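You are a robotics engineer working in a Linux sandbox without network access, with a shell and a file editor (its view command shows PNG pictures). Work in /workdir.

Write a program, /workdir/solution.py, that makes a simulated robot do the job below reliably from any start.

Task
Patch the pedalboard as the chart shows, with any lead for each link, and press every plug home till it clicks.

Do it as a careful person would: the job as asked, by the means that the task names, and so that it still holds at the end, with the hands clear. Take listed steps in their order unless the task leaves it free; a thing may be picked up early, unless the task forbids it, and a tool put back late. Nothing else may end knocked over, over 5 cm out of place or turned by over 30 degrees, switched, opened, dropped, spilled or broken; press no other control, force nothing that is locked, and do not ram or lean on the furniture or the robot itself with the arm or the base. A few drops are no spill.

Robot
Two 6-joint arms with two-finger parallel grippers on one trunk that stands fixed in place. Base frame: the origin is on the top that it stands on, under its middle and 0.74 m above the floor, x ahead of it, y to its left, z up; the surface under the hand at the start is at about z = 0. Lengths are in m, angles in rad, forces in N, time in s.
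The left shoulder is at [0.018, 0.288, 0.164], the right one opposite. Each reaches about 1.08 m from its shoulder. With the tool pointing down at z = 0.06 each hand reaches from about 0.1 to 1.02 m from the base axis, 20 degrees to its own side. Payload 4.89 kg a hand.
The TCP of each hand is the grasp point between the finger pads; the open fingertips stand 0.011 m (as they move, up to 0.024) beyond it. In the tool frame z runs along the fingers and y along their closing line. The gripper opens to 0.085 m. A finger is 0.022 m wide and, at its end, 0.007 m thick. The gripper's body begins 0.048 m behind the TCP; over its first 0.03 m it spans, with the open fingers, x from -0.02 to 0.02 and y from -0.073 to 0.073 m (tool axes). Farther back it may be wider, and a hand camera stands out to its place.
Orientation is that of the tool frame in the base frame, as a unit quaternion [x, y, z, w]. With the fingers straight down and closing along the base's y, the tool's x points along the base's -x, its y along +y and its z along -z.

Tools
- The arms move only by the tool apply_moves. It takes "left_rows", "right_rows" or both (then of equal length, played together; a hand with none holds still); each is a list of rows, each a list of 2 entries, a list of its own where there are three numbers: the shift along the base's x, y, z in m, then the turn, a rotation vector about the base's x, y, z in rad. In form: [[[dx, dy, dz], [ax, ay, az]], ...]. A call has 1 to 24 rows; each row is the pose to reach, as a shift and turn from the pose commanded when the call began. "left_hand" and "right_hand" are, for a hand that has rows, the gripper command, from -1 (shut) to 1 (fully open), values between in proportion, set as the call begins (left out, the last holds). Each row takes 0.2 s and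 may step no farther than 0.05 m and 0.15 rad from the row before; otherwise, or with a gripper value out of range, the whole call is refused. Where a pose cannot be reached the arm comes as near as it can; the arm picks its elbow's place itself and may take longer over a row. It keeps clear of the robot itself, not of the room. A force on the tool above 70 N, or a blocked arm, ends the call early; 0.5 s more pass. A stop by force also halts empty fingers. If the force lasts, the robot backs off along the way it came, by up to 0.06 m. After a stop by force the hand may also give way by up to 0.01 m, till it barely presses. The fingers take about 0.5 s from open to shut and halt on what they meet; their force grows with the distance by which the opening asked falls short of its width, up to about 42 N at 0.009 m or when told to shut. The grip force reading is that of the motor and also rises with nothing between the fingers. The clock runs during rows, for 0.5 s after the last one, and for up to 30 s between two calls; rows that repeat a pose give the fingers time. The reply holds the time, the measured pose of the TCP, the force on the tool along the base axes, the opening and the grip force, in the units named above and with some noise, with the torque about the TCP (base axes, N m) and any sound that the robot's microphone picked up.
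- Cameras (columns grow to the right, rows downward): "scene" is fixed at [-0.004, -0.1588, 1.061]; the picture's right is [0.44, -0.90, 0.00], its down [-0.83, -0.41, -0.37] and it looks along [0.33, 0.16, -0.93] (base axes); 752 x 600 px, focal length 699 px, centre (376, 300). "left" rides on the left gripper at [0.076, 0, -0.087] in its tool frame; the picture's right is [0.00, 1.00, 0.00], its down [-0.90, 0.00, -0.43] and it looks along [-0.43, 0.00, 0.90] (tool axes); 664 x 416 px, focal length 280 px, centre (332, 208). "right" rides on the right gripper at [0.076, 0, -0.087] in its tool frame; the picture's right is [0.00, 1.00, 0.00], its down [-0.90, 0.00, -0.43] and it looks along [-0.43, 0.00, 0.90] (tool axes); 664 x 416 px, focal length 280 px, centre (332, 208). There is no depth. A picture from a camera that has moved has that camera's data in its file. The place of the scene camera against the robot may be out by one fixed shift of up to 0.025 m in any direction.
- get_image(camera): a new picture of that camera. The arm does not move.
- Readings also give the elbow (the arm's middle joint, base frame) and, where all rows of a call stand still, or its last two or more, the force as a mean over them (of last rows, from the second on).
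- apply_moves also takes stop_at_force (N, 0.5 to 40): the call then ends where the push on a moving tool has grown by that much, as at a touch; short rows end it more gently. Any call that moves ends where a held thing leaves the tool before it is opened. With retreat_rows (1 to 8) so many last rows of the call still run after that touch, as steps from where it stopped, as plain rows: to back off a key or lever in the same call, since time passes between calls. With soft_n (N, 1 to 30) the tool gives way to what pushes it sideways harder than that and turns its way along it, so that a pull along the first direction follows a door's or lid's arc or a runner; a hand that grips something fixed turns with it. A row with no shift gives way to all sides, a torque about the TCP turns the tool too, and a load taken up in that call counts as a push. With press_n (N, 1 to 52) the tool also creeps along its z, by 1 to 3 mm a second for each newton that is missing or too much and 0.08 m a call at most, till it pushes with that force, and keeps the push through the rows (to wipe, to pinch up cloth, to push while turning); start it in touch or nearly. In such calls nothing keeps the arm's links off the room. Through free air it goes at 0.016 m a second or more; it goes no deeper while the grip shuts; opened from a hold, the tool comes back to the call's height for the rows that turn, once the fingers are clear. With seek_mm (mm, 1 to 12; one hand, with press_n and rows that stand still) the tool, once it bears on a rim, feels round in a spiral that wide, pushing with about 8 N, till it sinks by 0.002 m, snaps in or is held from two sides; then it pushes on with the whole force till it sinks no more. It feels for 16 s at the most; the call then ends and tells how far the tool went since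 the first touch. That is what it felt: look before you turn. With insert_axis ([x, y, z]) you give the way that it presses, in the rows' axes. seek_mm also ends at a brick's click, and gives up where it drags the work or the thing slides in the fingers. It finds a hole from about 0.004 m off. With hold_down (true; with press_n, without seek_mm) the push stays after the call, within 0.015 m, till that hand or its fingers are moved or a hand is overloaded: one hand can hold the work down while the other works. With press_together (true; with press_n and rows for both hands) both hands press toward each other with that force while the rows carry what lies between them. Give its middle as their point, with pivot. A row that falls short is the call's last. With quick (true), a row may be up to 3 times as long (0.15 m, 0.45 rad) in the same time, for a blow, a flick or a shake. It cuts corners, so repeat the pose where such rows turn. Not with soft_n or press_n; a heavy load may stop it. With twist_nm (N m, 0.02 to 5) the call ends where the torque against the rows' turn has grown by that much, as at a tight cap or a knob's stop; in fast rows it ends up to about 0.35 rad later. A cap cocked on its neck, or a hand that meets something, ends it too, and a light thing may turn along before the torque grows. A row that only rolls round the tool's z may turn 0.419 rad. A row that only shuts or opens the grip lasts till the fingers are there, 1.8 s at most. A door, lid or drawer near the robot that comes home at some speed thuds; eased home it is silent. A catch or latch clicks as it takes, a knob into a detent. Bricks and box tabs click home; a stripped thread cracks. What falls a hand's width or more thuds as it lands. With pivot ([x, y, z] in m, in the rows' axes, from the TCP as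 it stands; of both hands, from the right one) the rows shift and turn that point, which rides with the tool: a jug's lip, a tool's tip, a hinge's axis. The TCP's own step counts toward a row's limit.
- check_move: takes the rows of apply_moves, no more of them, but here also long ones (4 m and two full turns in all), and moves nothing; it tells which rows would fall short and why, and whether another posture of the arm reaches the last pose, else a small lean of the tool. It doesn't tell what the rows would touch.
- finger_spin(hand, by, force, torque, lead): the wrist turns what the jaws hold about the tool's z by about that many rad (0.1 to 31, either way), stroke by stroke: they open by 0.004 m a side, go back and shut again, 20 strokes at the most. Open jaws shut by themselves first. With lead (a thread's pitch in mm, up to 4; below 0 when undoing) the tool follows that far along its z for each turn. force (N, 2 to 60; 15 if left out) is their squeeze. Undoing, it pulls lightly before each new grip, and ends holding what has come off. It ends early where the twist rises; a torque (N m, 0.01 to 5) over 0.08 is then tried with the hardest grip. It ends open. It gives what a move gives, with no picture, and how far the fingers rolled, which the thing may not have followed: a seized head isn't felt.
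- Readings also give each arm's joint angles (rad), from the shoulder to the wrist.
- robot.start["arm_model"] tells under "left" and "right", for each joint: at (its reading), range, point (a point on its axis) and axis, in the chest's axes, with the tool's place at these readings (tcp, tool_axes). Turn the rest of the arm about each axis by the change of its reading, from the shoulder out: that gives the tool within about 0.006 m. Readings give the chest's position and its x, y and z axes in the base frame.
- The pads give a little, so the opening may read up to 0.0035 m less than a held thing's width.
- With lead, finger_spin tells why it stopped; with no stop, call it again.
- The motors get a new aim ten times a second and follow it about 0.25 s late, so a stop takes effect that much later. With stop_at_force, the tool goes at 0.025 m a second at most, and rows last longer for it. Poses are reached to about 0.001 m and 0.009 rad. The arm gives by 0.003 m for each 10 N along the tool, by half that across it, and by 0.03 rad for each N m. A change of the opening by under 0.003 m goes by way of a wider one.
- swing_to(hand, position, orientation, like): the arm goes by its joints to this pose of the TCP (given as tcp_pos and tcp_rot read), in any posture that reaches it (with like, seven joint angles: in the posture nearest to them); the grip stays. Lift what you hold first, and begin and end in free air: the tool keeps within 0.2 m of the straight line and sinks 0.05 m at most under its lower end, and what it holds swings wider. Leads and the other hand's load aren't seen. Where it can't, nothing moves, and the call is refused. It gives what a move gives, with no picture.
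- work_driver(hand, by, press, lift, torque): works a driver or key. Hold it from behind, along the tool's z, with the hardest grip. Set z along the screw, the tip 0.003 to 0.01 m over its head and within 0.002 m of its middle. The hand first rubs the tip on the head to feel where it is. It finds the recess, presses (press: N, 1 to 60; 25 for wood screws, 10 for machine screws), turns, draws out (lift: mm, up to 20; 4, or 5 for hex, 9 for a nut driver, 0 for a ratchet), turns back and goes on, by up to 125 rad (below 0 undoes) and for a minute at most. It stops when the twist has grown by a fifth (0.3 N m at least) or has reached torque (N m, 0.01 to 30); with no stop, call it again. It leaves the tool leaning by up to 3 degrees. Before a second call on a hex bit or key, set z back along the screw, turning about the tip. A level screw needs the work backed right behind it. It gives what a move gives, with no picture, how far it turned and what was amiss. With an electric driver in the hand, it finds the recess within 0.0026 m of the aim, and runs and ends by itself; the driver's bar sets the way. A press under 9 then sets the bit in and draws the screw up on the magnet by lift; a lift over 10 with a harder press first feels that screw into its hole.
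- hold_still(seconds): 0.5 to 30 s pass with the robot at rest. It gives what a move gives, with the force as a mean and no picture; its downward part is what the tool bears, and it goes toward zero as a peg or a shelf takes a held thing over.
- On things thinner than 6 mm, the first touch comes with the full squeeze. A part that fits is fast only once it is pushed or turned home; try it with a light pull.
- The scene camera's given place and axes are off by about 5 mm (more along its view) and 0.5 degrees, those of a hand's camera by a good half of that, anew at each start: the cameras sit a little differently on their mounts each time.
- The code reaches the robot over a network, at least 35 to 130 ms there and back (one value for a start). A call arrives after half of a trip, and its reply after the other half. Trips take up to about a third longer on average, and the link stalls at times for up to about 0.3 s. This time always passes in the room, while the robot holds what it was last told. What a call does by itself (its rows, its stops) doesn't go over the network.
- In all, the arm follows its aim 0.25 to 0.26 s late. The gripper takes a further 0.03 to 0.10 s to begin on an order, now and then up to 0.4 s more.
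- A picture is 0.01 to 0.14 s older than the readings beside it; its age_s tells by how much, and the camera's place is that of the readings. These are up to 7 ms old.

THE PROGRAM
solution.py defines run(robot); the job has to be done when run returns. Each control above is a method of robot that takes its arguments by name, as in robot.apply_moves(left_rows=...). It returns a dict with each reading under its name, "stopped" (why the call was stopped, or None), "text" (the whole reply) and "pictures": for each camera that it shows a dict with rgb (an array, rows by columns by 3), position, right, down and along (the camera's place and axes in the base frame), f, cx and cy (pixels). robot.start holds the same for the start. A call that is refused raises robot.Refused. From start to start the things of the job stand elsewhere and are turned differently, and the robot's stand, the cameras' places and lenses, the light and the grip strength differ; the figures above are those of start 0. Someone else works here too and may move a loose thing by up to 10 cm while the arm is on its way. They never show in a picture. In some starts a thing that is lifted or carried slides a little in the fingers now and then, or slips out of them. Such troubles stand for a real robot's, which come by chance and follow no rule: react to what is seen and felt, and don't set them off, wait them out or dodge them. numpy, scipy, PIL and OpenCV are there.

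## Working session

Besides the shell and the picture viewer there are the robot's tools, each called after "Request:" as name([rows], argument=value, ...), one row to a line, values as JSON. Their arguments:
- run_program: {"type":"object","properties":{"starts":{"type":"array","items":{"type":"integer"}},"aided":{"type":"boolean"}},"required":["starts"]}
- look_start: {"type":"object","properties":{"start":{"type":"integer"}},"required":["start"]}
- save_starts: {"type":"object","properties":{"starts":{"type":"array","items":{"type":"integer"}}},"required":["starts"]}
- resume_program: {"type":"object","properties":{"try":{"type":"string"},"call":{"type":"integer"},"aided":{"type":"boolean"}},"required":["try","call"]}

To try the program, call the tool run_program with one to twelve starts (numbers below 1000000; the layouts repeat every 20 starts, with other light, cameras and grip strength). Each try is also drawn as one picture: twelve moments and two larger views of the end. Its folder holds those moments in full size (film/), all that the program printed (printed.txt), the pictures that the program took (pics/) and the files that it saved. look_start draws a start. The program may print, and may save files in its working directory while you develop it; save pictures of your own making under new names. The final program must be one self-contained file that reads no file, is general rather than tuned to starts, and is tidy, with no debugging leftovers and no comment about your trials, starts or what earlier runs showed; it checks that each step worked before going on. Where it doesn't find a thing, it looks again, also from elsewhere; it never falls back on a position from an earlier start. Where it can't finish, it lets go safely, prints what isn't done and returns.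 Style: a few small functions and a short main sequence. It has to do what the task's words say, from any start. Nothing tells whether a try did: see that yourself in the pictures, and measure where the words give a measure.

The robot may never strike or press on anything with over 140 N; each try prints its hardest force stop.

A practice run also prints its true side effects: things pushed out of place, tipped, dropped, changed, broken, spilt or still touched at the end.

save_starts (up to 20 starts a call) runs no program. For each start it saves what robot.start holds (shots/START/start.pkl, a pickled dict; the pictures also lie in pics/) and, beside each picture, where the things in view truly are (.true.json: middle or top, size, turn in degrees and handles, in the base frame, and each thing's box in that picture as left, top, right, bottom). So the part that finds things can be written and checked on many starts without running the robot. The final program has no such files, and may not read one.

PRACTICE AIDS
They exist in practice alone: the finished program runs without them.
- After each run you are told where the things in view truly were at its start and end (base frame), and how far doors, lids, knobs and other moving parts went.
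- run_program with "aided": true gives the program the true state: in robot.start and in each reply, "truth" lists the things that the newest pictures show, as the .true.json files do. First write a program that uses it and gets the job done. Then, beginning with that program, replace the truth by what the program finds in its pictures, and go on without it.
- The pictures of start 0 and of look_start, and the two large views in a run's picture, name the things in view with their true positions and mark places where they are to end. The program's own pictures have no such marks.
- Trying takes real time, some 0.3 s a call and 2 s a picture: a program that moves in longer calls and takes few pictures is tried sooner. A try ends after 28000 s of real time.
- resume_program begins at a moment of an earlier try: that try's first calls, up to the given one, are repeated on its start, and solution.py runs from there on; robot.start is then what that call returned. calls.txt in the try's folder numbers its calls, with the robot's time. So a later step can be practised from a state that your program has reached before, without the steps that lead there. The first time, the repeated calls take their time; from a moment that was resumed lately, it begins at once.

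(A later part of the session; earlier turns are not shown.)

Request:
run_program(starts=[200,201,202,203,204,205,206,207,208,209])

```text
start 200: the program ran to its end; ended at 677 s after 543 calls; force stops 0; side effects: none; picture: runs/038_start200/film.png
truly, at the start (base frame, m): red patch lead middle [0.165, 0.269, 0.003]; red jack plug middle [0.048, 0.238, 0.007], turned -86.0 degrees; yellow patch lead middle [0.323, 0.364, 0.003]; yellow jack plug middle [0.204, 0.346, 0.007], turned -71.0 degrees; yellow jack plug middle [0.218, 0.305, 0.007], turned -72.0 degrees; purple patch lead middle [0.213, -0.181, 0.003]; purple jack plug middle [0.093, -0.167, 0.007], turned -86.0 degrees; purple jack plug middle [0.095, -0.211, 0.007], turned -86.0 degrees; grey patch lead middle [0.268, -0.302, 0.003]; grey jack plug middle [0.151, -0.272, 0.007], turned -94.0 degrees; grey jack plug middle [0.148, -0.316, 0.007], turned -94.0 degrees; pink patch lead middle [0.346, -0.429, 0.003]; pink jack plug middle [0.225, -0.418, 0.007], turned -85.0 degrees; pink jack plug middle [0.229, -0.462, 0.007], turned -85.0 degrees; patch chart middle [0.515, -0.052, 0.133], turned -90.0 degrees; pedalboard middle [0.229, 0.05, 0.039], turned -89.0 degrees
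truly, at the end (base frame, m): red patch lead middle [0.317, 0.139, 0.147]; red jack plug middle [0.271, 0.223, 0.071], turned -91.0 degrees; red jack plug middle [0.274, 0.034, 0.071], turned 18.0 degrees; yellow patch lead middle [0.325, 0.008, 0.134]; yellow jack plug middle [0.273, 0.111, 0.071], turned -160.0 degrees; yellow jack plug middle [0.276, -0.088, 0.071], turned -39.0 degrees; purple patch lead middle [0.329, 0.091, 0.139]; purple jack plug middle [0.271, 0.189, 0.071], turned -122.0 degrees; purple jack plug middle [0.275, -0.011, 0.071], turned 22.0 degrees; grey patch lead middle [0.327, -0.023, 0.129]; grey jack plug middle [0.273, 0.068, 0.071], turned -143.0 degrees; grey jack plug middle [0.276, -0.122, 0.071], turned -16.0 degrees; pink patch lead middle [0.332, 0.054, 0.136]; pink jack plug middle [0.275, -0.045, 0.071], turned 21.0 degrees; pink jack plug middle [0.272, 0.145, 0.071], turned -148.0 degrees

start 201: the program ran to its end; ended at 641 s after 523 calls; force stops 0; side effects: none; picture: runs/038_start201/film.png
truly, at the start (base frame, m): red patch lead middle [0.24, 0.268, 0.038]; red jack plug middle [0.152, 0.329, 0.007], turned -114.0 degrees; red jack plug middle [0.134, 0.289, 0.007], turned -114.0 degrees; yellow patch lead middle [0.359, 0.416, 0.003]; yellow jack plug middle [0.239, 0.404, 0.007], turned -74.0 degrees; yellow jack plug middle [0.251, 0.362, 0.007], turned -74.0 degrees; purple patch lead middle [0.241, -0.01, 0.003]; purple jack plug middle [0.123, -0.037, 0.007], turned -67.0 degrees; purple jack plug middle [0.14, -0.077, 0.007], turned -67.0 degrees; grey patch lead middle [0.356, -0.203, 0.003]; grey jack plug middle [0.24, -0.238, 0.007], turned -63.0 degrees; grey jack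 plug middle [0.26, -0.277, 0.007], turned -63.0 degrees; pink patch lead middle [0.448, -0.405, 0.003]; pink jack plug middle [0.343, -0.344, 0.007], turned -110.0 degrees; pink jack plug middle [0.329, -0.386, 0.007], turned -110.0 degrees; cream knob middle [0.298, 0.65, 0.008], turned -90.0 degrees
truly, at the end (base frame, m): red patch lead middle [0.38, 0.204, 0.152]; red jack plug middle [0.343, 0.28, 0.071], turned -124.0 degrees; red jack plug middle [0.353, 0.091, 0.071], turned 91.0 degrees; yellow patch lead middle [0.393, 0.136, 0.158]; yellow jack plug middle [0.345, 0.246, 0.071], turned -147.0 degrees; yellow jack plug middle [0.356, 0.046, 0.071], turned -21.0 degrees; purple patch lead middle [0.391, 0.031, 0.166]; purple jack plug middle [0.361, -0.065, 0.071], turned 11.0 degrees; purple jack plug middle [0.351, 0.124, 0.071], turned -157.0 degrees; grey patch lead middle [0.39, 0.07, 0.162]; grey jack plug middle [0.359, -0.031, 0.071], turned 12.0 degrees; grey jack plug middle [0.349, 0.168, 0.071], turned -155.0 degrees; pink patch lead middle [0.391, 0.117, 0.162]; pink jack plug middle [0.357, 0.012, 0.071], turned 15.0 degrees; pink jack plug middle [0.347, 0.202, 0.071], turned -144.0 degrees

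start 202: the program ran to its end; ended at 662 s after 496 calls; force stops 0; side effects: none; picture: runs/038_start202/film.png
truly, at the start (base frame, m): red patch lead middle [0.307, 0.384, 0.003]; red jack plug middle [0.221, 0.469, 0.007], turned -124.0 degrees; red jack plug middle [0.196, 0.433, 0.007], turned -124.0 degrees; yellow patch lead middle [0.311, 0.3, 0.003]; yellow jack plug middle [0.192, 0.317, 0.007], turned -90.0 degrees; yellow jack plug middle [0.192, 0.273, 0.007], turned -90.0 degrees; purple patch lead middle [0.526, -0.154, 0.003]; purple jack plug middle [0.405, -0.157, 0.007], turned -78.0 degrees; purple jack plug middle [0.414, -0.2, 0.007], turned -78.0 degrees; grey patch lead middle [0.364, -0.136, 0.003]; grey jack plug middle [0.243, -0.156, 0.007], turned -72.0 degrees; grey jack plug middle [0.26, -0.197, 0.007], turned -68.0 degrees; pink patch lead middle [0.523, -0.337, 0.003]; pink jack plug middle [0.402, -0.351, 0.007], turned -73.0 degrees; pink jack plug middle [0.415, -0.393, 0.007], turned -73.0 degrees; cream knob middle [0.29, 0.65, 0.008], turned -90.0 degrees
truly, at the end (base frame, m): red patch lead middle [0.423, 0.175, 0.172]; red jack plug middle [0.448, 0.083, 0.071], turned -12.0 degrees; red jack plug middle [0.424, 0.272, 0.071], turned 180.0 degrees; yellow patch lead middle [0.449, 0.098, 0.175]; yellow jack plug middle [0.457, 0.005, 0.071], turned 12.0 degrees; yellow jack plug middle [0.434, 0.194, 0.071], turned -178.0 degrees; purple patch lead middle [0.507, 0.028, 0.128]; purple jack plug middle [0.444, 0.117, 0.071], turned -154.0 degrees; purple jack plug middle [0.467, -0.072, 0.071], turned 0.0 degrees; grey patch lead middle [0.46, 0.061, 0.173]; grey jack plug middle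 [0.463, -0.038, 0.071], turned 13.0 degrees; grey jack plug middle [0.438, 0.16, 0.071], turned -155.0 degrees; pink patch lead middle [0.441, 0.137, 0.173]; pink jack plug middle [0.453, 0.039, 0.071], turned 13.0 degrees; pink jack plug middle [0.429, 0.238, 0.071], turned -154.0 degrees
Trying again: a plug sits badly in the fingers
Trying again: a plug sits badly in the fingers

start 203: the program ran to its end; ended at 691 s after 554 calls; force stops 0; side effects: none; picture: runs/038_start203/film.png
truly, at the start (base frame, m): red patch lead middle [0.454, 0.375, 0.003]; red jack plug middle [0.335, 0.399, 0.007], turned -90.0 degrees; red jack plug middle [0.335, 0.355, 0.007], turned -90.0 degrees; yellow patch lead middle [0.221, 0.245, 0.003]; yellow jack plug middle [0.11, 0.196, 0.007], turned -56.0 degrees; yellow jack plug middle [0.135, 0.159, 0.007], turned -56.0 degrees; purple patch lead middle [0.222, -0.244, 0.003]; purple jack plug middle [0.129, -0.168, 0.007], turned -121.0 degrees; purple jack plug middle [0.106, -0.205, 0.007], turned -121.0 degrees; grey patch lead middle [0.413, -0.39, 0.003]; grey jack plug middle [0.334, -0.298, 0.007], turned -129.0 degrees; grey jack plug middle [0.306, -0.333, 0.007], turned -129.0 degrees; pink patch lead middle [0.282, -0.358, 0.003]; pink jack plug middle [0.2, -0.269, 0.007], turned -126.0 degrees; pink jack plug middle [0.174, -0.305, 0.007], turned -126.0 degrees; patch chart middle [0.529, 0.1, 0.133], turned -85.0 degrees
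truly, at the end (base frame, m): red patch lead middle [0.339, 0.026, 0.121]; red jack plug middle [0.32, -0.061, 0.071], turned -29.0 degrees; red jack plug middle [0.347, 0.127, 0.071], turned 162.0 degrees; yellow patch lead middle [0.35, -0.048, 0.17]; yellow jack plug middle [0.309, -0.138, 0.071], turned -25.0 degrees; yellow jack plug middle [0.336, 0.05, 0.071], turned 163.0 degrees; purple patch lead middle [0.386, 0.112, 0.156]; purple jack plug middle [0.357, 0.205, 0.071], turned -111.0 degrees; purple jack plug middle [0.331, 0.017, 0.071], turned -12.0 degrees; grey patch lead middle [0.354, -0.007, 0.166]; grey jack plug middle [0.314, -0.104, 0.071], turned 2.0 degrees; grey jack plug middle [0.342, 0.094, 0.071], turned -170.0 degrees; pink patch lead middle [0.337, 0.071, 0.123]; pink jack plug middle [0.325, -0.027, 0.071], turned 0.0 degrees; pink jack plug middle [0.353, 0.171, 0.071], turned -155.0 degrees
Trying again: a plug sits badly in the fingers
Trying again: a plug sits badly in the fingers

start 204: the program ran to its end; ended at 637 s after 478 calls; force stops 0; side effects: none; picture: runs/038_start204/film.png
truly, at the start (base frame, m): red patch lead middle [0.507, 0.377, 0.003]; red jack plug middle [0.386, 0.367, 0.007], turned -75.0 degrees; red jack plug middle [0.398, 0.325, 0.007], turned -75.0 degrees; yellow patch lead middle [0.372, 0.231, 0.003]; yellow jack plug middle [0.268, 0.293, 0.007], turned -110.0 degrees; yellow jack plug middle [0.252, 0.252, 0.007], turned -110.0 degrees; purple patch lead middle [0.392, -0.296, 0.003]; purple jack plug middle [0.277, -0.263, 0.007], turned -98.0 degrees; purple jack plug middle [0.271, -0.306, 0.007], turned -98.0 degrees; grey patch lead middle [0.483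, -0.369, 0.003]; grey jack plug middle [0.369, -0.327, 0.007], turned -99.0 degrees; grey jack plug middle [0.362, -0.371, 0.007], turned -99.0 degrees; pink patch lead middle [0.38, -0.436, 0.003]; pink jack plug middle [0.259, -0.426, 0.007], turned -84.0 degrees; pink jack plug middle [0.264, -0.47, 0.007], turned -84.0 degrees; patch chart middle [0.592, -0.011, 0.133], turned -100.0 degrees
truly, at the end (base frame, m): red patch lead middle [0.436, -0.092, 0.16]; red jack plug middle [0.404, -0.195, 0.071], turned -13.0 degrees; red jack plug middle [0.391, -0.005, 0.071], turned 172.0 degrees; yellow patch lead middle [0.44, -0.066, 0.15]; yellow jack plug middle [0.388, 0.039, 0.071], turned -177.0 degrees; yellow jack plug middle [0.402, -0.161, 0.071], turned -48.0 degrees; purple patch lead middle [0.421, 0.061, 0.167]; purple jack plug middle [0.381, 0.151, 0.071], turned -134.0 degrees; purple jack plug middle [0.394, -0.039, 0.071], turned -1.0 degrees; grey patch lead middle [0.429, -0.019, 0.164]; grey jack plug middle [0.386, 0.073, 0.071], turned -139.0 degrees; grey jack plug middle [0.399, -0.117, 0.071], turned -1.0 degrees; pink patch lead middle [0.422, 0.016, 0.165]; pink jack plug middle [0.397, -0.083, 0.071], turned 22.0 degrees; pink jack plug middle [0.383, 0.117, 0.071], turned -158.0 degrees

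start 205: the program ran to its end; ended at 616 s after 481 calls; force stops 0; side effects: none; picture: runs/038_start205/film.png
truly, at the start (base frame, m): red patch lead middle [0.382, 0.429, 0.003]; red jack plug middle [0.261, 0.44, 0.007], turned -84.0 degrees; red jack plug middle [0.265, 0.396, 0.007], turned -84.0 degrees; yellow patch lead middle [0.319, 0.339, 0.003]; yellow jack plug middle [0.198, 0.344, 0.007], turned -82.0 degrees; yellow jack plug middle [0.204, 0.301, 0.007], turned -82.0 degrees; purple patch lead middle [0.285, -0.165, 0.003]; purple jack plug middle [0.167, -0.131, 0.007], turned -93.0 degrees; purple jack plug middle [0.165, -0.174, 0.007], turned -93.0 degrees; grey patch lead middle [0.281, -0.364, 0.003]; grey jack plug middle [0.181, -0.305, 0.007], turned -119.0 degrees; grey jack plug middle [0.16, -0.344, 0.007], turned -119.0 degrees; pink patch lead middle [0.456, -0.399, 0.003]; pink jack plug middle [0.335, -0.404, 0.007], turned -77.0 degrees; pink jack plug middle [0.345, -0.447, 0.007], turned -77.0 degrees; patch chart middle [0.583, 0.018, 0.133], turned -98.0 degrees
truly, at the end (base frame, m): red patch lead middle [0.383, -0.035, 0.105]; red jack plug middle [0.361, -0.122, 0.071], turned -25.0 degrees; red jack plug middle [0.365, 0.069, 0.071], turned 172.0 degrees; yellow patch lead middle [0.414, 0.007, 0.134]; yellow jack plug middle [0.366, 0.112, 0.071], turned -162.0 degrees; yellow jack plug middle [0.362, -0.088, 0.071], turned -44.0 degrees; purple patch lead middle [0.398, 0.041, 0.125]; purple jack plug middle [0.367, 0.146, 0.071], turned -140.0 degrees; purple jack plug middle [0.363, -0.044, 0.071], turned -20.0 degrees; grey patch lead middle [0.338, 0.131, 0.155]; grey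 jack plug middle [0.365, 0.035, 0.071], turned 26.0 degrees; grey jack plug middle [0.369, 0.224, 0.071], turned -126.0 degrees; pink patch lead middle [0.367, 0.089, 0.174]; pink jack plug middle [0.363, -0.01, 0.071], turned 20.0 degrees; pink jack plug middle [0.368, 0.19, 0.071], turned -167.0 degrees

start 206: the program ran to its end; ended at 695 s after 542 calls; force stops 0; side effects: none; picture: runs/038_start206/film.png
truly, at the start (base frame, m): red patch lead middle [0.338, 0.453, 0.003]; red jack plug middle [0.222, 0.489, 0.007], turned -96.0 degrees; red jack plug middle [0.217, 0.445, 0.007], turned -96.0 degrees; yellow patch lead middle [0.483, 0.355, 0.003]; yellow jack plug middle [0.367, 0.388, 0.007], turned -95.0 degrees; yellow jack plug middle [0.363, 0.344, 0.007], turned -95.0 degrees; purple patch lead middle [0.45, -0.187, 0.003]; purple jack plug middle [0.333, -0.156, 0.007], turned -94.0 degrees; purple jack plug middle [0.33, -0.2, 0.007], turned -95.0 degrees; grey patch lead middle [0.28, -0.151, 0.008]; grey jack plug middle [0.197, -0.164, 0.007], turned -54.0 degrees; pink patch lead middle [0.296, -0.287, 0.003]; patch chart middle [0.651, 0.064, 0.133], turned -84.0 degrees; valve shield middle [0.47, 0.526, 0.029], turned -90.0 degrees; valve shield middle [0.47, 0.588, 0.029], turned -90.0 degrees; pedalboard middle [0.384, 0.083, 0.039], turned -99.0 degrees
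truly, at the end (base frame, m): red patch lead middle [0.424, 0.156, 0.171]; red jack plug middle [0.425, 0.059, 0.071], turned -28.0 degrees; red jack plug middle [0.454, 0.247, 0.071], turned 163.0 degrees; yellow patch lead middle [0.471, 0.098, 0.155]; yellow jack plug middle [0.449, 0.213, 0.071], turned 170.0 degrees; yellow jack plug middle [0.418, 0.015, 0.071], turned -46.0 degrees; purple patch lead middle [0.459, 0.029, 0.106]; purple jack plug middle [0.437, 0.136, 0.071], turned 171.0 degrees; purple jack plug middle [0.406, -0.061, 0.071], turned -7.0 degrees; grey patch lead middle [0.445, -0.008, 0.099]; grey jack plug middle [0.4, -0.095, 0.071], turned 175.0 degrees; grey jack plug middle [0.43, 0.093, 0.071], turned 8.0 degrees; pink patch lead middle [0.459, 0.077, 0.165]; pink jack plug middle [0.413, -0.018, 0.071], turned -2.0 degrees; pink jack plug middle [0.442, 0.17, 0.071], turned -169.0 degrees
Trying again: a plug sits badly in the fingers
Trying again: a plug sits badly in the fingers
Trying again: a plug sits badly in the fingers

start 207: the program ran to its end; ended at 665 s after 508 calls; force stops 0; side effects: none; picture: runs/038_start207/film.png
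truly, at the start (base frame, m): red patch lead middle [0.318, 0.392, 0.006]; red jack plug middle [0.199, 0.437, 0.007], turned -103.0 degrees; red jack plug middle [0.203, 0.39, 0.007], turned -102.0 degrees; yellow patch lead middle [0.352, 0.337, 0.004]; yellow jack plug middle [0.233, 0.354, 0.007], turned -88.0 degrees; yellow jack plug middle [0.234, 0.31, 0.007], turned -89.0 degrees; purple patch lead middle [0.401, -0.208, 0.003]; purple jack plug middle [0.28, -0.2, 0.007], turned -83.0 degrees; purple jack plug middle [0.285, -0.244, 0.007], turned -83.0 degrees; grey patch lead middle [0.235, -0.109, 0.003]; grey jack plug middle [0.128, -0.165, 0.007], turned -52.0 degrees; grey jack plug middle [0.155, -0.199, 0.007], turned -52.0 degrees; pink patch lead middle [0.438, -0.361, 0.003]; pink jack plug middle [0.331, -0.417, 0.007], turned -52.0 degrees; pink jack plug middle [0.358, -0.452, 0.007], turned -52.0 degrees; patch chart middle [0.601, 0.072, 0.133], turned -91.0 degrees
truly, at the end (base frame, m): red patch lead middle [0.358, 0.09, 0.163]; red jack plug middle [0.395, -0.006, 0.071], turned -3.0 degrees; red jack plug middle [0.355, 0.19, 0.071], turned 179.0 degrees; yellow patch lead middle [0.427, 0.059, 0.155]; yellow jack plug middle [0.364, 0.147, 0.071], turned -164.0 degrees; yellow jack plug middle [0.402, -0.039, 0.071], turned -29.0 degrees; purple patch lead middle [0.435, 0.023, 0.152]; purple jack plug middle [0.371, 0.114, 0.071], turned -148.0 degrees; purple jack plug middle [0.411, -0.082, 0.071], turned -6.0 degrees; grey patch lead middle [0.446, -0.013, 0.152]; grey jack plug middle [0.418, -0.115, 0.071], turned 16.0 degrees; grey jack plug middle [0.38, 0.071, 0.071], turned -146.0 degrees; pink patch lead middle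 [0.362, 0.125, 0.173]; pink jack plug middle [0.387, 0.037, 0.071], turned 18.0 degrees; pink jack plug middle [0.348, 0.224, 0.071], turned -131.0 degrees
Trying again: a plug sits badly in the fingers

start 208: the program ran to its end; ended at 665 s after 488 calls; force stops 0; side effects: none; picture: runs/038_start208/film.png
truly, at the start (base frame, m): red patch lead middle [0.504, 0.5, 0.003]; red jack plug middle [0.385, 0.471, 0.007], turned -63.0 degrees; red jack plug middle [0.405, 0.432, 0.007], turned -63.0 degrees; yellow patch lead middle [0.42, 0.329, 0.003]; yellow jack plug middle [0.308, 0.375, 0.007], turned -102.0 degrees; yellow jack plug middle [0.299, 0.332, 0.007], turned -102.0 degrees; purple patch lead middle [0.335, -0.13, 0.003]; purple jack plug middle [0.215, -0.112, 0.007], turned -90.0 degrees; purple jack plug middle [0.217, -0.156, 0.007], turned -88.0 degrees; grey patch lead middle [0.425, -0.255, 0.003]; grey jack plug middle [0.306, -0.235, 0.007], turned -89.0 degrees; grey jack plug middle [0.307, -0.279, 0.007], turned -89.0 degrees; pink patch lead middle [0.304, -0.365, 0.003]; pink jack plug middle [0.192, -0.318, 0.007], turned -102.0 degrees; pink jack plug middle [0.183, -0.361, 0.007], turned -102.0 degrees; patch chart middle [0.656, 0.173, 0.133], turned -94.0 degrees
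truly, at the end (base frame, m): red patch lead middle [0.447, 0.113, 0.164]; red jack plug middle [0.443, 0.012, 0.071], turned -26.0 degrees; red jack plug middle [0.467, 0.21, 0.071], turned 147.0 degrees; yellow patch lead middle [0.481, 0.141, 0.174]; yellow jack plug middle [0.472, 0.244, 0.071], turned -176.0 degrees; yellow jack plug middle [0.449, 0.055, 0.071], turned -49.0 degrees; purple patch lead middle [0.466, -0.008, 0.172]; purple jack plug middle [0.43, -0.1, 0.071], turned -1.0 degrees; purple jack plug middle [0.453, 0.089, 0.071], turned 169.0 degrees; grey patch lead middle [0.464, 0.031, 0.17]; grey jack plug middle [0.434, -0.066, 0.071], turned 3.0 degrees; grey jack plug middle [0.458, 0.133, 0.071], turned -167.0 degrees; pink patch lead middle [0.47, 0.068, 0.172]; pink jack plug middle [0.439, -0.022, 0.071], turned -2.0 degrees; pink jack plug middle [0.462, 0.167, 0.071], turned -167.0 degrees
Trying again: a plug sits badly in the fingers

start 209: the program ran to its end; ended at 662 s after 539 calls; force stops 0; side effects: none; picture: runs/038_start209/film.png
truly, at the start (base frame, m): red patch lead middle [0.437, 0.316, 0.003]; red jack plug middle [0.319, 0.343, 0.007], turned -93.0 degrees; red jack plug middle [0.316, 0.3, 0.007], turned -92.0 degrees; yellow patch lead middle [0.275, 0.281, 0.003]; yellow jack plug middle [0.153, 0.282, 0.007], turned -80.0 degrees; yellow jack plug middle [0.161, 0.238, 0.007], turned -80.0 degrees; purple jack plug middle [0.112, -0.256, 0.007], turned -91.0 degrees; purple jack plug middle [0.111, -0.3, 0.007], turned -91.0 degrees; grey patch lead middle [0.306, -0.37, 0.003]; grey jack plug middle [0.187, -0.351, 0.007], turned -110.0 degrees; pink patch lead middle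 [0.42, -0.449, 0.003]; pink jack plug middle [0.3, -0.466, 0.007], turned -72.0 degrees; pink jack plug middle [0.314, -0.508, 0.007], turned -72.0 degrees; patch chart middle [0.472, 0.001, 0.133], turned -91.0 degrees; blue polishing cloth middle [0.113, -0.806, 0.015]; red t-shirt middle [0.318, -0.854, 0.026]
truly, at the end (base frame, m): red patch lead middle [0.303, -0.029, 0.154]; red jack plug middle [0.269, 0.078, 0.071], turned -179.0 degrees; red jack plug middle [0.25, -0.111, 0.071], turned -45.0 degrees; yellow patch lead middle [0.307, 0.014, 0.152]; yellow jack plug middle [0.274, 0.122, 0.071], turned -174.0 degrees; yellow jack plug middle [0.254, -0.077, 0.071], turned -39.0 degrees; purple patch lead middle [0.266, 0.059, 0.175]; purple jack plug middle [0.258, -0.033, 0.071], turned -12.0 degrees; purple jack plug middle [0.277, 0.156, 0.071], turned -173.0 degrees; grey patch lead middle [0.29, -0.102, 0.106]; grey jack plug middle [0.261, 0.001, 0.071], turned -147.0 degrees; grey jack plug middle [0.242, -0.188, 0.071], turned -36.0 degrees; pink patch lead middle [0.301, -0.052, 0.15]; pink jack plug middle [0.246, -0.154, 0.071], turned -12.0 degrees; pink jack plug middle [0.266, 0.045, 0.071], turned -169.0 degrees; valve shield middle [0.37, 0.426, 0.029], turned -90.0 degrees
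Trying again: a plug sits badly in the fingers
```

Request:
run_program(starts=[210,211,212,213,214,215,216,217,218,219])

```text
start 210: the program ran to its end; ended at 602 s after 503 calls; force stops 0; side effects: none; picture: runs/039_start210/film.png
truly, at the start (base frame, m): red patch lead middle [0.316, 0.444, 0.003]; red jack plug middle [0.199, 0.476, 0.007], turned -95.0 degrees; red jack plug middle [0.196, 0.433, 0.007], turned -95.0 degrees; yellow patch lead middle [0.432, 0.369, 0.003]; yellow jack plug middle [0.312, 0.389, 0.007], turned -89.0 degrees; yellow jack plug middle [0.313, 0.345, 0.007], turned -89.0 degrees; purple patch lead middle [0.302, -0.203, 0.003]; purple jack plug middle [0.193, -0.149, 0.007], turned -106.0 degrees; purple jack plug middle [0.181, -0.191, 0.007], turned -106.0 degrees; grey patch lead middle [0.541, -0.259, 0.005]; grey jack plug middle [0.42, -0.246, 0.007], turned -85.0 degrees; grey jack plug middle [0.425, -0.291, 0.007], turned -85.0 degrees; pink patch lead middle [0.466, -0.325, 0.003]; pink jack plug middle [0.355, -0.355, 0.007], turned -60.0 degrees; pink jack plug middle [0.364, -0.399, 0.007], turned -63.0 degrees; patch chart middle [0.647, 0.067, 0.133], turned -92.0 degrees
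truly, at the end (base frame, m): red patch lead middle [0.351, 0.171, 0.169]; red jack plug middle [0.364, 0.074, 0.071], turned -38.0 degrees; red jack plug middle [0.377, 0.263, 0.071], turned 126.0 degrees; yellow patch lead middle [0.41, 0.126, 0.157]; yellow jack plug middle [0.375, 0.229, 0.071], turned -154.0 degrees; yellow jack plug middle [0.361, 0.03, 0.071], turned -24.0 degrees; purple patch lead middle [0.404, 0.052, 0.156]; purple jack plug middle [0.369, 0.151, 0.071], turned -132.0 degrees; purple jack plug middle [0.355, -0.048, 0.071], turned -2.0 degrees; grey patch lead middle [0.406, 0.011, 0.155]; grey jack plug middle [0.353, -0.082, 0.071], turned -3.0 degrees; grey jack plug middle [0.366, 0.108, 0.071], turned -149.0 degrees; pink patch lead middle [0.415, 0.089, 0.153]; pink jack plug middle [0.358, -0.004, 0.071], turned 4.0 degrees; pink jack plug middle [0.372, 0.186, 0.071], turned -164.0 degrees
Trying again: a plug sits badly in the fingers

start 211: the program ran to its end; ended at 643 s after 543 calls; force stops 0; side effects: none; picture: runs/039_start211/film.png
truly, at the start (base frame, m): red patch lead middle [0.382, 0.332, 0.003]; red jack plug middle [0.263, 0.355, 0.007], turned -90.0 degrees; red jack plug middle [0.263, 0.311, 0.007], turned -90.0 degrees; yellow patch lead middle [0.257, 0.251, 0.003]; yellow jack plug middle [0.137, 0.273, 0.007], turned -90.0 degrees; yellow jack plug middle [0.137, 0.229, 0.007], turned -90.0 degrees; purple patch lead middle [0.228, -0.321, 0.003]; purple jack plug middle [0.119, -0.268, 0.007], turned -106.0 degrees; purple jack plug middle [0.107, -0.31, 0.007], turned -106.0 degrees; grey patch lead middle [0.336, -0.309, 0.004]; grey jack plug middle [0.217,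 -0.331, 0.008], turned -67.0 degrees; grey jack plug middle [0.233, -0.373, 0.007], turned -69.0 degrees; pink patch lead middle [0.306, -0.527, 0.003]; pink jack plug middle [0.202, -0.464, 0.007], turned -111.0 degrees; pink jack plug middle [0.187, -0.505, 0.007], turned -111.0 degrees; patch chart middle [0.561, 0.02, 0.133], turned -91.0 degrees
truly, at the end (base frame, m): red patch lead middle [0.306, -0.066, 0.165]; red jack plug middle [0.299, -0.168, 0.071], turned -43.0 degrees; red jack plug middle [0.254, 0.017, 0.071], turned 175.0 degrees; yellow patch lead middle [0.311, -0.039, 0.153]; yellow jack plug middle [0.244, 0.059, 0.071], turned -160.0 degrees; yellow jack plug middle [0.291, -0.135, 0.071], turned -60.0 degrees; purple patch lead middle [0.262, 0.072, 0.175]; purple jack plug middle [0.218, 0.168, 0.071], turned -161.0 degrees; purple jack plug middle [0.262, -0.016, 0.071], turned -24.0 degrees; grey patch lead middle [0.273, 0.05, 0.166]; grey jack plug middle [0.273, -0.059, 0.071], turned 32.0 degrees; grey jack plug middle [0.226, 0.135, 0.071], turned -148.0 degrees; pink patch lead middle [0.28, 0.004, 0.172]; pink jack plug middle [0.281, -0.092, 0.071], turned 30.0 degrees; pink jack plug middle [0.236, 0.093, 0.071], turned -152.0 degrees; valve shield middle [0.37, 0.426, 0.029], turned -90.0 degrees

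start 212: the program ran to its end; ended at 589 s after 469 calls; force stops 0; side effects: none; picture: runs/039_start212/film.png
truly, at the start (base frame, m): red patch lead middle [0.473, 0.422, 0.003]; red jack plug middle [0.353, 0.408, 0.007], turned -73.0 degrees; red jack plug middle [0.366, 0.366, 0.007], turned -73.0 degrees; yellow patch lead middle [0.341, 0.397, 0.003]; yellow jack plug middle [0.234, 0.34, 0.007], turned -52.0 degrees; yellow jack plug middle [0.261, 0.305, 0.007], turned -52.0 degrees; purple patch lead middle [0.372, -0.211, 0.005]; purple jack plug middle [0.26, -0.182, 0.009], turned 67.0 degrees; purple jack plug middle [0.255, -0.227, 0.007], turned 106.0 degrees; grey patch lead middle [0.365, -0.33, 0.007]; grey jack plug middle [0.247, -0.314, 0.007], turned 79.0 degrees; grey jack plug middle [0.254, -0.354, 0.008], turned 109.0 degrees; pink patch lead middle [0.332, -0.516, 0.003]; pink jack plug middle [0.25, -0.426, 0.007], turned -127.0 degrees; pink jack plug middle [0.224, -0.461, 0.007], turned -127.0 degrees; patch chart middle [0.602, -0.042, 0.133], turned -94.0 degrees
truly, at the end (base frame, m): red patch lead middle [0.368, 0.092, 0.164]; red jack plug middle [0.326, 0.192, 0.071], turned -137.0 degrees; red jack plug middle [0.337, -0.008, 0.071], turned -51.0 degrees; yellow patch lead middle [0.366, 0.13, 0.165]; yellow jack plug middle [0.323, 0.226, 0.071], turned -143.0 degrees; yellow jack plug middle [0.334, 0.036, 0.071], turned -40.0 degrees; purple patch lead middle [0.371, 0.053, 0.163]; purple jack plug middle [0.328, 0.148, 0.071], turned 23.0 degrees; purple jack plug middle [0.339, -0.042, 0.071], turned -163.0 degrees; grey patch lead middle [0.385, -0.02, 0.143]; grey jack plug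 middle [0.344, -0.12, 0.071], turned 171.0 degrees; grey jack plug middle [0.333, 0.07, 0.071], turned 48.0 degrees; pink patch lead middle [0.37, 0.015, 0.164]; pink jack plug middle [0.342, -0.086, 0.071], turned 15.0 degrees; pink jack plug middle [0.33, 0.114, 0.071], turned -162.0 degrees

start 213: the program ran to its end; ended at 617 s after 476 calls; force stops 0; side effects: none; picture: runs/039_start213/film.png
truly, at the start (base frame, m): red patch lead middle [0.387, 0.373, 0.003]; red jack plug middle [0.275, 0.42, 0.007], turned -102.0 degrees; red jack plug middle [0.266, 0.377, 0.007], turned -102.0 degrees; yellow patch lead middle [0.265, 0.285, 0.003]; yellow jack plug middle [0.151, 0.324, 0.007], turned -98.0 degrees; yellow jack plug middle [0.144, 0.28, 0.007], turned -98.0 degrees; purple patch lead middle [0.234, -0.21, 0.003]; purple jack plug middle [0.139, -0.135, 0.007], turned -118.0 degrees; purple jack plug middle [0.119, -0.173, 0.007], turned -118.0 degrees; grey patch lead middle [0.284, -0.318, 0.003]; grey jack plug middle [0.193, -0.239, 0.007], turned -119.0 degrees; grey jack plug middle [0.169, -0.276, 0.007], turned -122.0 degrees; pink patch lead middle [0.323, -0.352, 0.005]; patch chart middle [0.525, 0.034, 0.133], turned -81.0 degrees; red t-shirt middle [0.368, -0.804, 0.026]; pedalboard middle [0.274, 0.022, 0.039], turned -90.0 degrees
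truly, at the end (base frame, m): red patch lead middle [0.298, 0.06, 0.149]; red jack plug middle [0.319, -0.039, 0.071], turned -27.0 degrees; red jack plug middle [0.317, 0.161, 0.071], turned 176.0 degrees; yellow patch lead middle [0.364, 0.096, 0.152]; yellow jack plug middle [0.317, 0.195, 0.071], turned -158.0 degrees; yellow jack plug middle [0.318, 0.005, 0.071], turned -32.0 degrees; purple patch lead middle [0.366, 0.025, 0.153]; purple jack plug middle [0.318, 0.117, 0.071], turned -141.0 degrees; purple jack plug middle [0.319, -0.073, 0.071], turned -3.0 degrees; grey patch lead middle [0.363, -0.014, 0.152]; grey jack plug middle [0.318, 0.083, 0.071], turned -139.0 degrees; grey jack plug middle [0.32, -0.117, 0.071], turned -18.0 degrees; pink patch lead middle [0.367, -0.054, 0.153]; pink jack plug middle [0.32, -0.151, 0.071], turned 20.0 degrees; pink jack plug middle [0.318, 0.039, 0.071], turned -169.0 degrees

start 214: the program ran to its end; ended at 649 s after 622 calls; force stops 0; side effects: none; picture: runs/039_start214/film.png
truly, at the start (base frame, m): red patch lead middle [0.327, 0.397, 0.003]; red jack plug middle [0.231, 0.472, 0.007], turned -118.0 degrees; red jack plug middle [0.211, 0.434, 0.007], turned -118.0 degrees; yellow patch lead middle [0.202, 0.216, 0.003]; yellow jack plug middle [0.113, 0.299, 0.007], turned -123.0 degrees; yellow jack plug middle [0.09, 0.262, 0.007], turned -123.0 degrees; purple patch lead middle [0.206, -0.193, 0.003]; purple jack plug middle [0.097, -0.14, 0.007], turned -106.0 degrees; purple jack plug middle [0.085, -0.182, 0.007], turned -106.0 degrees; grey patch lead middle [0.451, -0.311, 0.003]; grey jack plug middle [0.352, -0.242, 0.007], turned -114.0 degrees; grey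 jack plug middle [0.334, -0.282, 0.007], turned -114.0 degrees; pink patch lead middle [0.186, -0.326, 0.003]; pink jack plug middle [0.097, -0.244, 0.007], turned -122.0 degrees; patch chart middle [0.524, 0.075, 0.133], turned -88.0 degrees; pedalboard middle [0.268, 0.104, 0.039], turned -91.0 degrees
truly, at the end (base frame, m): red patch lead middle [0.284, 0.097, 0.127]; red jack plug middle [0.31, 0.007, 0.071], turned -4.0 degrees; red jack plug middle [0.315, 0.197, 0.071], turned -157.0 degrees; yellow patch lead middle [0.362, 0.145, 0.151]; yellow jack plug middle [0.316, 0.241, 0.071], turned -100.0 degrees; yellow jack plug middle [0.31, 0.041, 0.071], turned 17.0 degrees; purple patch lead middle [0.348, 0.024, 0.164]; purple jack plug middle [0.308, -0.071, 0.071], turned 7.0 degrees; purple jack plug middle [0.313, 0.119, 0.071], turned -163.0 degrees; grey patch lead middle [0.353, 0.065, 0.158]; grey jack plug middle [0.309, -0.037, 0.071], turned 23.0 degrees; grey jack plug middle [0.314, 0.163, 0.071], turned -151.0 degrees; pink patch lead middle [0.36, 0.18, 0.155]; pink jack plug middle [0.317, 0.275, 0.071], turned -124.0 degrees; pink jack plug middle [0.312, 0.086, 0.071], turned -28.0 degrees

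start 215: the program ran to its end; ended at 575 s after 458 calls; force stops 0; side effects: none; picture: runs/039_start215/film.png
truly, at the start (base frame, m): red patch lead middle [0.304, 0.472, 0.003]; red jack plug middle [0.185, 0.45, 0.007], turned -69.0 degrees; red jack plug middle [0.201, 0.409, 0.007], turned -69.0 degrees; yellow patch lead middle [0.502, 0.358, 0.003]; yellow jack plug middle [0.389, 0.386, 0.007], turned -96.0 degrees; yellow jack plug middle [0.385, 0.342, 0.007], turned -96.0 degrees; purple patch lead middle [0.414, -0.194, 0.003]; purple jack plug middle [0.297, -0.165, 0.007], turned -93.0 degrees; purple jack plug middle [0.294, -0.209, 0.007], turned -93.0 degrees; grey patch lead middle [0.407, -0.265, 0.003]; patch chart middle [0.638, 0.161, 0.133], turned -98.0 degrees; valve shield middle [0.47, 0.526, 0.029], turned -90.0 degrees; pedalboard middle [0.354, 0.083, 0.039], turned -107.0 degrees; valve shield middle [0.47, 0.588, 0.029], turned -90.0 degrees
truly, at the end (base frame, m): red patch lead middle [0.402, 0.15, 0.17]; red jack plug middle [0.391, 0.054, 0.071], turned -40.0 degrees; red jack plug middle [0.447, 0.236, 0.071], turned 154.0 degrees; yellow patch lead middle [0.435, 0.088, 0.165]; yellow jack plug middle [0.437, 0.203, 0.071], turned 148.0 degrees; yellow jack plug middle [0.378, 0.012, 0.071], turned -38.0 degrees; purple patch lead middle [0.405, -0.023, 0.106]; purple jack plug middle [0.401, 0.086, 0.071], turned -161.0 degrees; purple jack plug middle [0.345, -0.095, 0.071], turned -15.0 degrees; grey patch lead middle [0.412, 0.023, 0.166]; grey jack plug middle [0.355, -0.063, 0.071], turned -11.0 degrees; grey jack plug middle [0.414, 0.129, 0.071], turned -172.0 degrees; pink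 patch lead middle [0.422, 0.066, 0.17]; pink jack plug middle [0.368, -0.021, 0.071], turned -8.0 degrees; pink jack plug middle [0.424, 0.161, 0.071], turned 176.0 degrees

start 216: the program ran to its end; ended at 636 s after 540 calls; force stops 0; side effects: none; picture: runs/039_start216/film.png
truly, at the start (base frame, m): red patch lead middle [0.217, 0.329, 0.003]; red jack plug middle [0.099, 0.298, 0.007], turned -64.0 degrees; red jack plug middle [0.118, 0.258, 0.007], turned -64.0 degrees; yellow patch lead middle [0.361, 0.305, 0.003]; yellow jack plug middle [0.24, 0.303, 0.007], turned -79.0 degrees; yellow jack plug middle [0.248, 0.26, 0.007], turned -79.0 degrees; purple patch lead middle [0.227, -0.198, 0.003]; purple jack plug middle [0.104, -0.189, 0.007], turned -77.0 degrees; purple jack plug middle [0.114, -0.231, 0.007], turned -77.0 degrees; grey patch lead middle [0.295, -0.404, 0.003]; grey jack plug middle [0.197, -0.333, 0.007], turned -117.0 degrees; grey jack plug middle [0.177, -0.372, 0.007], turned -117.0 degrees; pink patch lead middle [0.43, -0.529, 0.003]; pink jack plug middle [0.333, -0.457, 0.007], turned -116.0 degrees; pink jack plug middle [0.313, -0.496, 0.007], turned -116.0 degrees; patch chart middle [0.56, -0.056, 0.133], turned -89.0 degrees
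truly, at the end (base frame, m): red patch lead middle [0.408, 0.056, 0.164]; red jack plug middle [0.396, 0.154, 0.071], turned -140.0 degrees; red jack plug middle [0.346, -0.029, 0.071], turned -14.0 degrees; yellow patch lead middle [0.345, 0.03, 0.156]; yellow jack plug middle [0.335, -0.072, 0.071], turned -37.0 degrees; yellow jack plug middle [0.387, 0.121, 0.071], turned 160.0 degrees; purple patch lead middle [0.375, -0.094, 0.151]; purple jack plug middle [0.305, -0.18, 0.071], turned 11.0 degrees; purple jack plug middle [0.355, 0.003, 0.071], turned 117.0 degrees; grey patch lead middle [0.373, -0.023, 0.169]; grey jack plug middle [0.326, -0.105, 0.071], turned -3.0 degrees; grey jack plug middle [0.375, 0.079, 0.071], turned -176.0 degrees; pink patch lead middle [0.382, -0.059, 0.154]; pink jack plug middle [0.366, 0.046, 0.071], turned -158.0 degrees; pink jack plug middle [0.314, -0.147, 0.071], turned -14.0 degrees; valve shield middle [0.37, 0.426, 0.029], turned -90.0 degrees
Trying again: a plug sits badly in the fingers

start 217: the program ran to its end; ended at 588 s after 479 calls; force stops 0; side effects: none; picture: runs/039_start217/film.png
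truly, at the start (base frame, m): red patch lead middle [0.544, 0.388, 0.003]; red jack plug middle [0.447, 0.461, 0.007], turned -116.0 degrees; red jack plug middle [0.427, 0.421, 0.007], turned -116.0 degrees; yellow patch lead middle [0.31, 0.324, 0.003]; yellow jack plug middle [0.189, 0.314, 0.007], turned -75.0 degrees; yellow jack plug middle [0.2, 0.271, 0.007], turned -75.0 degrees; purple patch lead middle [0.318, -0.172, 0.003]; purple jack plug middle [0.198, -0.15, 0.007], turned -90.0 degrees; purple jack plug middle [0.198, -0.194, 0.007], turned -90.0 degrees; grey patch lead middle [0.545, -0.261, 0.003]; grey jack plug middle [0.431, -0.222, 0.007], turned -98.0 degrees; grey jack plug middle [0.425, -0.265, 0.007], turned -98.0 degrees; pink patch lead middle [0.281, -0.411, 0.003]; pink jack plug middle [0.192, -0.329, 0.007], turned -122.0 degrees; pink jack plug middle [0.169, -0.367, 0.007], turned -122.0 degrees; patch chart middle [0.659, 0.116, 0.133], turned -93.0 degrees
truly, at the end (base frame, m): red patch lead middle [0.395, 0.179, 0.171]; red jack plug middle [0.406, 0.083, 0.071], turned -45.0 degrees; red jack plug middle [0.412, 0.273, 0.071], turned 142.0 degrees; yellow patch lead middle [0.408, 0.098, 0.125]; yellow jack plug middle [0.404, 0.005, 0.071], turned -12.0 degrees; yellow jack plug middle [0.41, 0.195, 0.071], turned 175.0 degrees; purple patch lead middle [0.402, 0.061, 0.17]; purple jack plug middle [0.402, -0.039, 0.071], turned 2.0 degrees; purple jack plug middle [0.409, 0.161, 0.071], turned -156.0 degrees; grey patch lead middle [0.412, 0.021, 0.175]; grey jack plug middle [0.401, -0.073, 0.071], turned 18.0 degrees; grey jack plug middle [0.407, 0.118, 0.071], turned -169.0 degrees; pink patch lead middle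 [0.394, 0.14, 0.124]; pink jack plug middle [0.405, 0.039, 0.071], turned 8.0 degrees; pink jack plug middle [0.411, 0.239, 0.071], turned -165.0 degrees

start 218: the program ran to its end; ended at 578 s after 476 calls; force stops 0; side effects: none; picture: runs/039_start218/film.png
truly, at the start (base frame, m): red patch lead middle [0.316, 0.404, 0.003]; red jack plug middle [0.195, 0.415, 0.007], turned -84.0 degrees; red jack plug middle [0.199, 0.371, 0.007], turned -84.0 degrees; yellow patch lead middle [0.321, 0.247, 0.003]; yellow jack plug middle [0.22, 0.312, 0.007], turned -115.0 degrees; yellow jack plug middle [0.202, 0.273, 0.007], turned -115.0 degrees; purple patch lead middle [0.427, -0.238, 0.003]; purple jack plug middle [0.309, -0.21, 0.007], turned -93.0 degrees; purple jack plug middle [0.307, -0.254, 0.007], turned -93.0 degrees; grey patch lead middle [0.267, -0.307, 0.003]; grey jack plug middle [0.156, -0.259, 0.007], turned -103.0 degrees; pink patch lead middle [0.43, -0.422, 0.003]; pink jack plug middle [0.312, -0.396, 0.007], turned -92.0 degrees; patch chart middle [0.614, 0.022, 0.133], turned -88.0 degrees; valve shield middle [0.42, 0.476, 0.029], turned -90.0 degrees
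truly, at the end (base frame, m): red patch lead middle [0.306, -0.023, 0.122]; red jack plug middle [0.332, -0.118, 0.071], turned -37.0 degrees; red jack plug middle [0.332, 0.082, 0.071], turned 179.0 degrees; yellow patch lead middle [0.367, -0.05, 0.096]; yellow jack plug middle [0.332, 0.039, 0.071], turned -165.0 degrees; yellow jack plug middle [0.332, -0.152, 0.071], turned -40.0 degrees; purple patch lead middle [0.376, 0.063, 0.153]; purple jack plug middle [0.332, 0.16, 0.071], turned -125.0 degrees; purple jack plug middle [0.332, -0.04, 0.071], turned -6.0 degrees; grey patch lead middle [0.378, 0.104, 0.152]; grey jack plug middle [0.332, 0.194, 0.071], turned -125.0 degrees; grey jack plug middle [0.332, 0.004, 0.071], turned -18.0 degrees; pink patch lead middle [0.381, 0.022, 0.151]; pink jack plug middle [0.332, -0.074, 0.071], turned 7.0 degrees; pink jack plug middle [0.332, 0.116, 0.071], turned -162.0 degrees

start 219: the program ran to its end; ended at 632 s after 502 calls; force stops 0; side effects: none; picture: runs/039_start219/film.png
truly, at the start (base frame, m): red patch lead middle [0.3, 0.365, 0.003]; red jack plug middle [0.209, 0.445, 0.007], turned -121.0 degrees; red jack plug middle [0.187, 0.408, 0.007], turned -121.0 degrees; yellow patch lead middle [0.532, 0.384, 0.003]; yellow jack plug middle [0.41, 0.384, 0.007], turned -80.0 degrees; yellow jack plug middle [0.418, 0.341, 0.007], turned -80.0 degrees; purple patch lead middle [0.421, -0.172, 0.003]; purple jack plug middle [0.302, -0.151, 0.007], turned -92.0 degrees; purple jack plug middle [0.301, -0.194, 0.007], turned -91.0 degrees; grey patch lead middle [0.424, -0.235, 0.003]; grey jack plug middle [0.302, -0.236, 0.007], turned -78.0 degrees; grey jack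 plug middle [0.312, -0.279, 0.007], turned -78.0 degrees; pink patch lead middle [0.383, -0.439, 0.003]; pink jack plug middle [0.291, -0.36, 0.007], turned -120.0 degrees; pink jack plug middle [0.269, -0.398, 0.007], turned -120.0 degrees; patch chart middle [0.645, 0.049, 0.133], turned -83.0 degrees
truly, at the end (base frame, m): red patch lead middle [0.338, 0.175, 0.172]; red jack plug middle [0.372, 0.087, 0.071], turned 10.0 degrees; red jack plug middle [0.328, 0.272, 0.071], turned -156.0 degrees; yellow patch lead middle [0.353, 0.053, 0.129]; yellow jack plug middle [0.4, -0.032, 0.071], turned -6.0 degrees; yellow jack plug middle [0.354, 0.163, 0.071], turned -169.0 degrees; purple patch lead middle [0.41, 0.116, 0.158]; purple jack plug middle [0.346, 0.196, 0.071], turned -124.0 degrees; purple jack plug middle [0.39, 0.011, 0.071], turned 2.0 degrees; grey patch lead middle [0.419, 0.034, 0.165]; grey jack plug middle [0.408, -0.065, 0.071], turned 19.0 degrees; grey jack plug middle [0.364, 0.12, 0.071], turned -147.0 degrees; pink patch lead middle [0.384, 0.151, 0.168]; pink jack plug middle [0.382, 0.044, 0.071], turned 35.0 degrees; pink jack plug middle [0.336, 0.238, 0.071], turned -115.0 degrees
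```

```bash
cd /workdir; cp solution.py dev/solution_039.py; ls runs/039_start210/film | tail -5; python - <<'E'
import glob,cv2,numpy as np
for k,rng in enumerate([range(210,216),range(216,220)]):
    ims=[]
    for s in rng:
        f=sorted(glob.glob('runs/039_start%d/film/*'%s)); f=[x for x in f if x.endswith(('png','jpg'))]
        im=cv2.imread(f[-1]); 
        if s==210: print(f[-3:],im.shape)
        cv2.putText(im,str(s),(10,30),0,1,(0,0,255),2); ims.append(im)
    cv2.imwrite('dev/%s.png'%'ab'[k],np.vstack([np.hstack(ims[i:i+2]) for i in range(0,len(ims),2)]))
E
```

```text
07_231s.png
08_289s.png
09_398s.png
10_494s.png
11_602s.png
['runs/039_start210/film/09_398s.png', 'runs/039_start210/film/10_494s.png', 'runs/039_start210/film/11_602s.png'] (400, 640, 3)
```

View /workdir/dev/a.png

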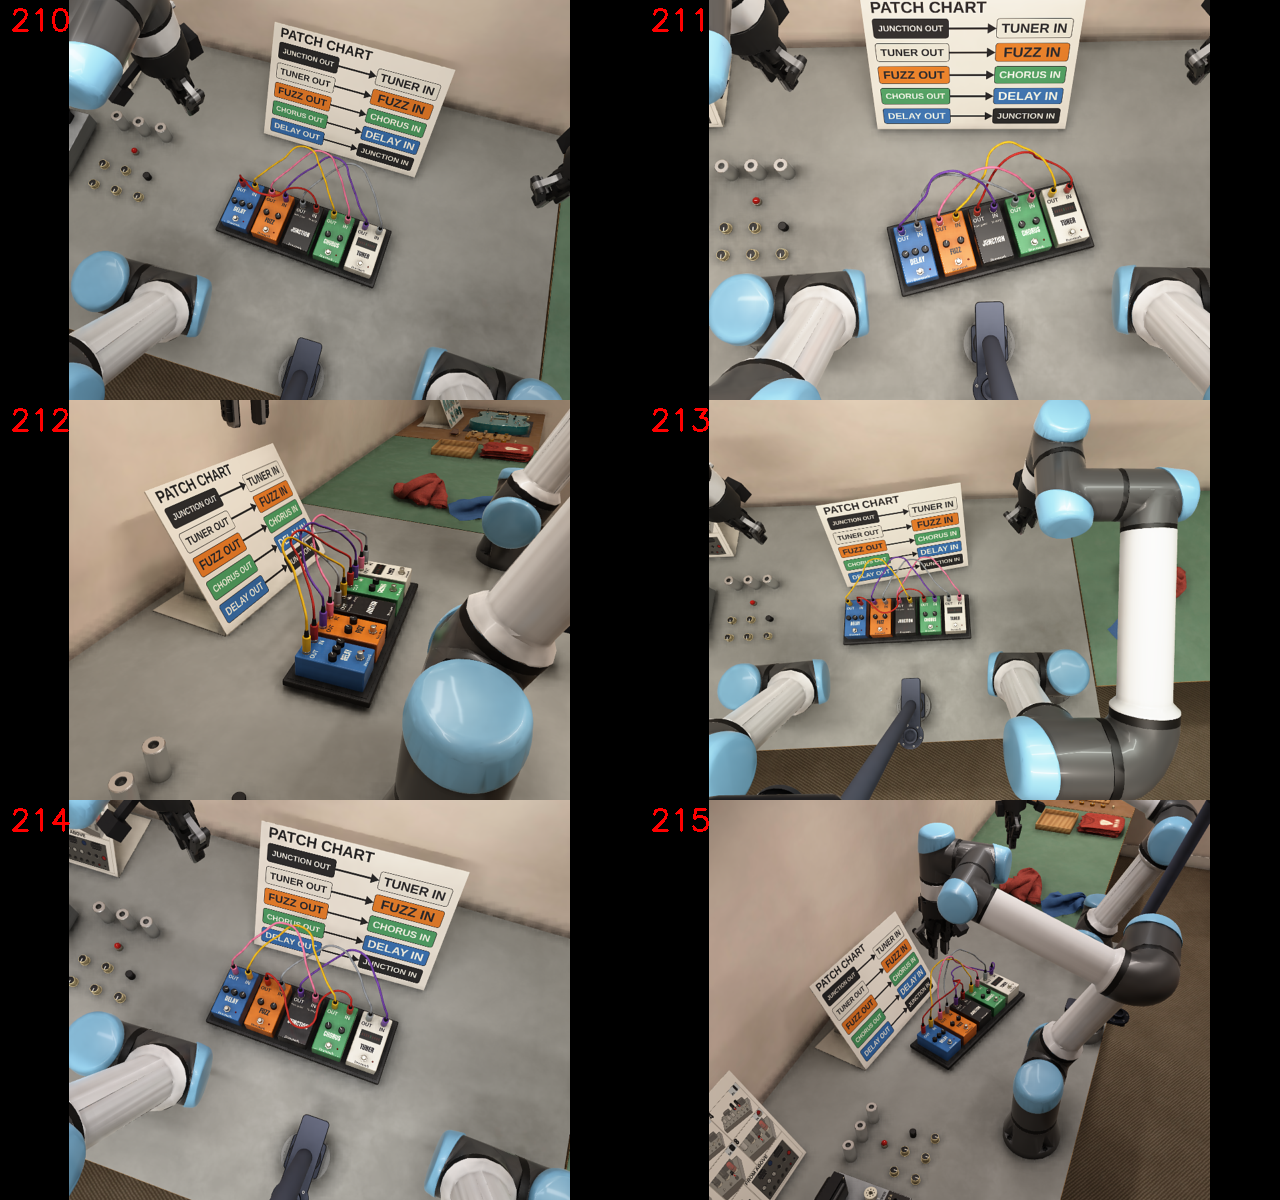

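```bash
cd /workdir; python - <<'E'
import glob,cv2,numpy as np
ims=[]
for s in list(range(200,210))+list(range(216,220)):
    f=sorted(glob.glob('runs/03[89]_start%d/film/*.png'%s))
    im=cv2.imread(f[-1])[:,69:570].copy(); cv2.putText(im,str(s),(10,30),0,1,(0,0,255),2); ims.append(im)
ims+=[ims[0]*0]*2
cv2.imwrite('dev/b.png',np.vstack([np.hstack(ims[i:i+4]) for i in range(0,16,4)]))
E
grep -h -i "hardest" runs/03[89]_start2*/*.txt | sort | uniq -c | head -5; cat runs/039_start21*/printed.txt | sort | uniq -c; cat runs/038_start20*/printed.txt | sort | uniq -c; head -5 runs/039_start210/calls.txt | cut -c1-200
```

```text
      2 Trying again: a plug sits badly in the fingers
     10 Trying again: a plug sits badly in the fingers
1 0.1 s check_move
2 0.8 s apply_moves
3 1.8 s apply_moves
4 1.8 s check_move
5 2.6 s apply_moves
```

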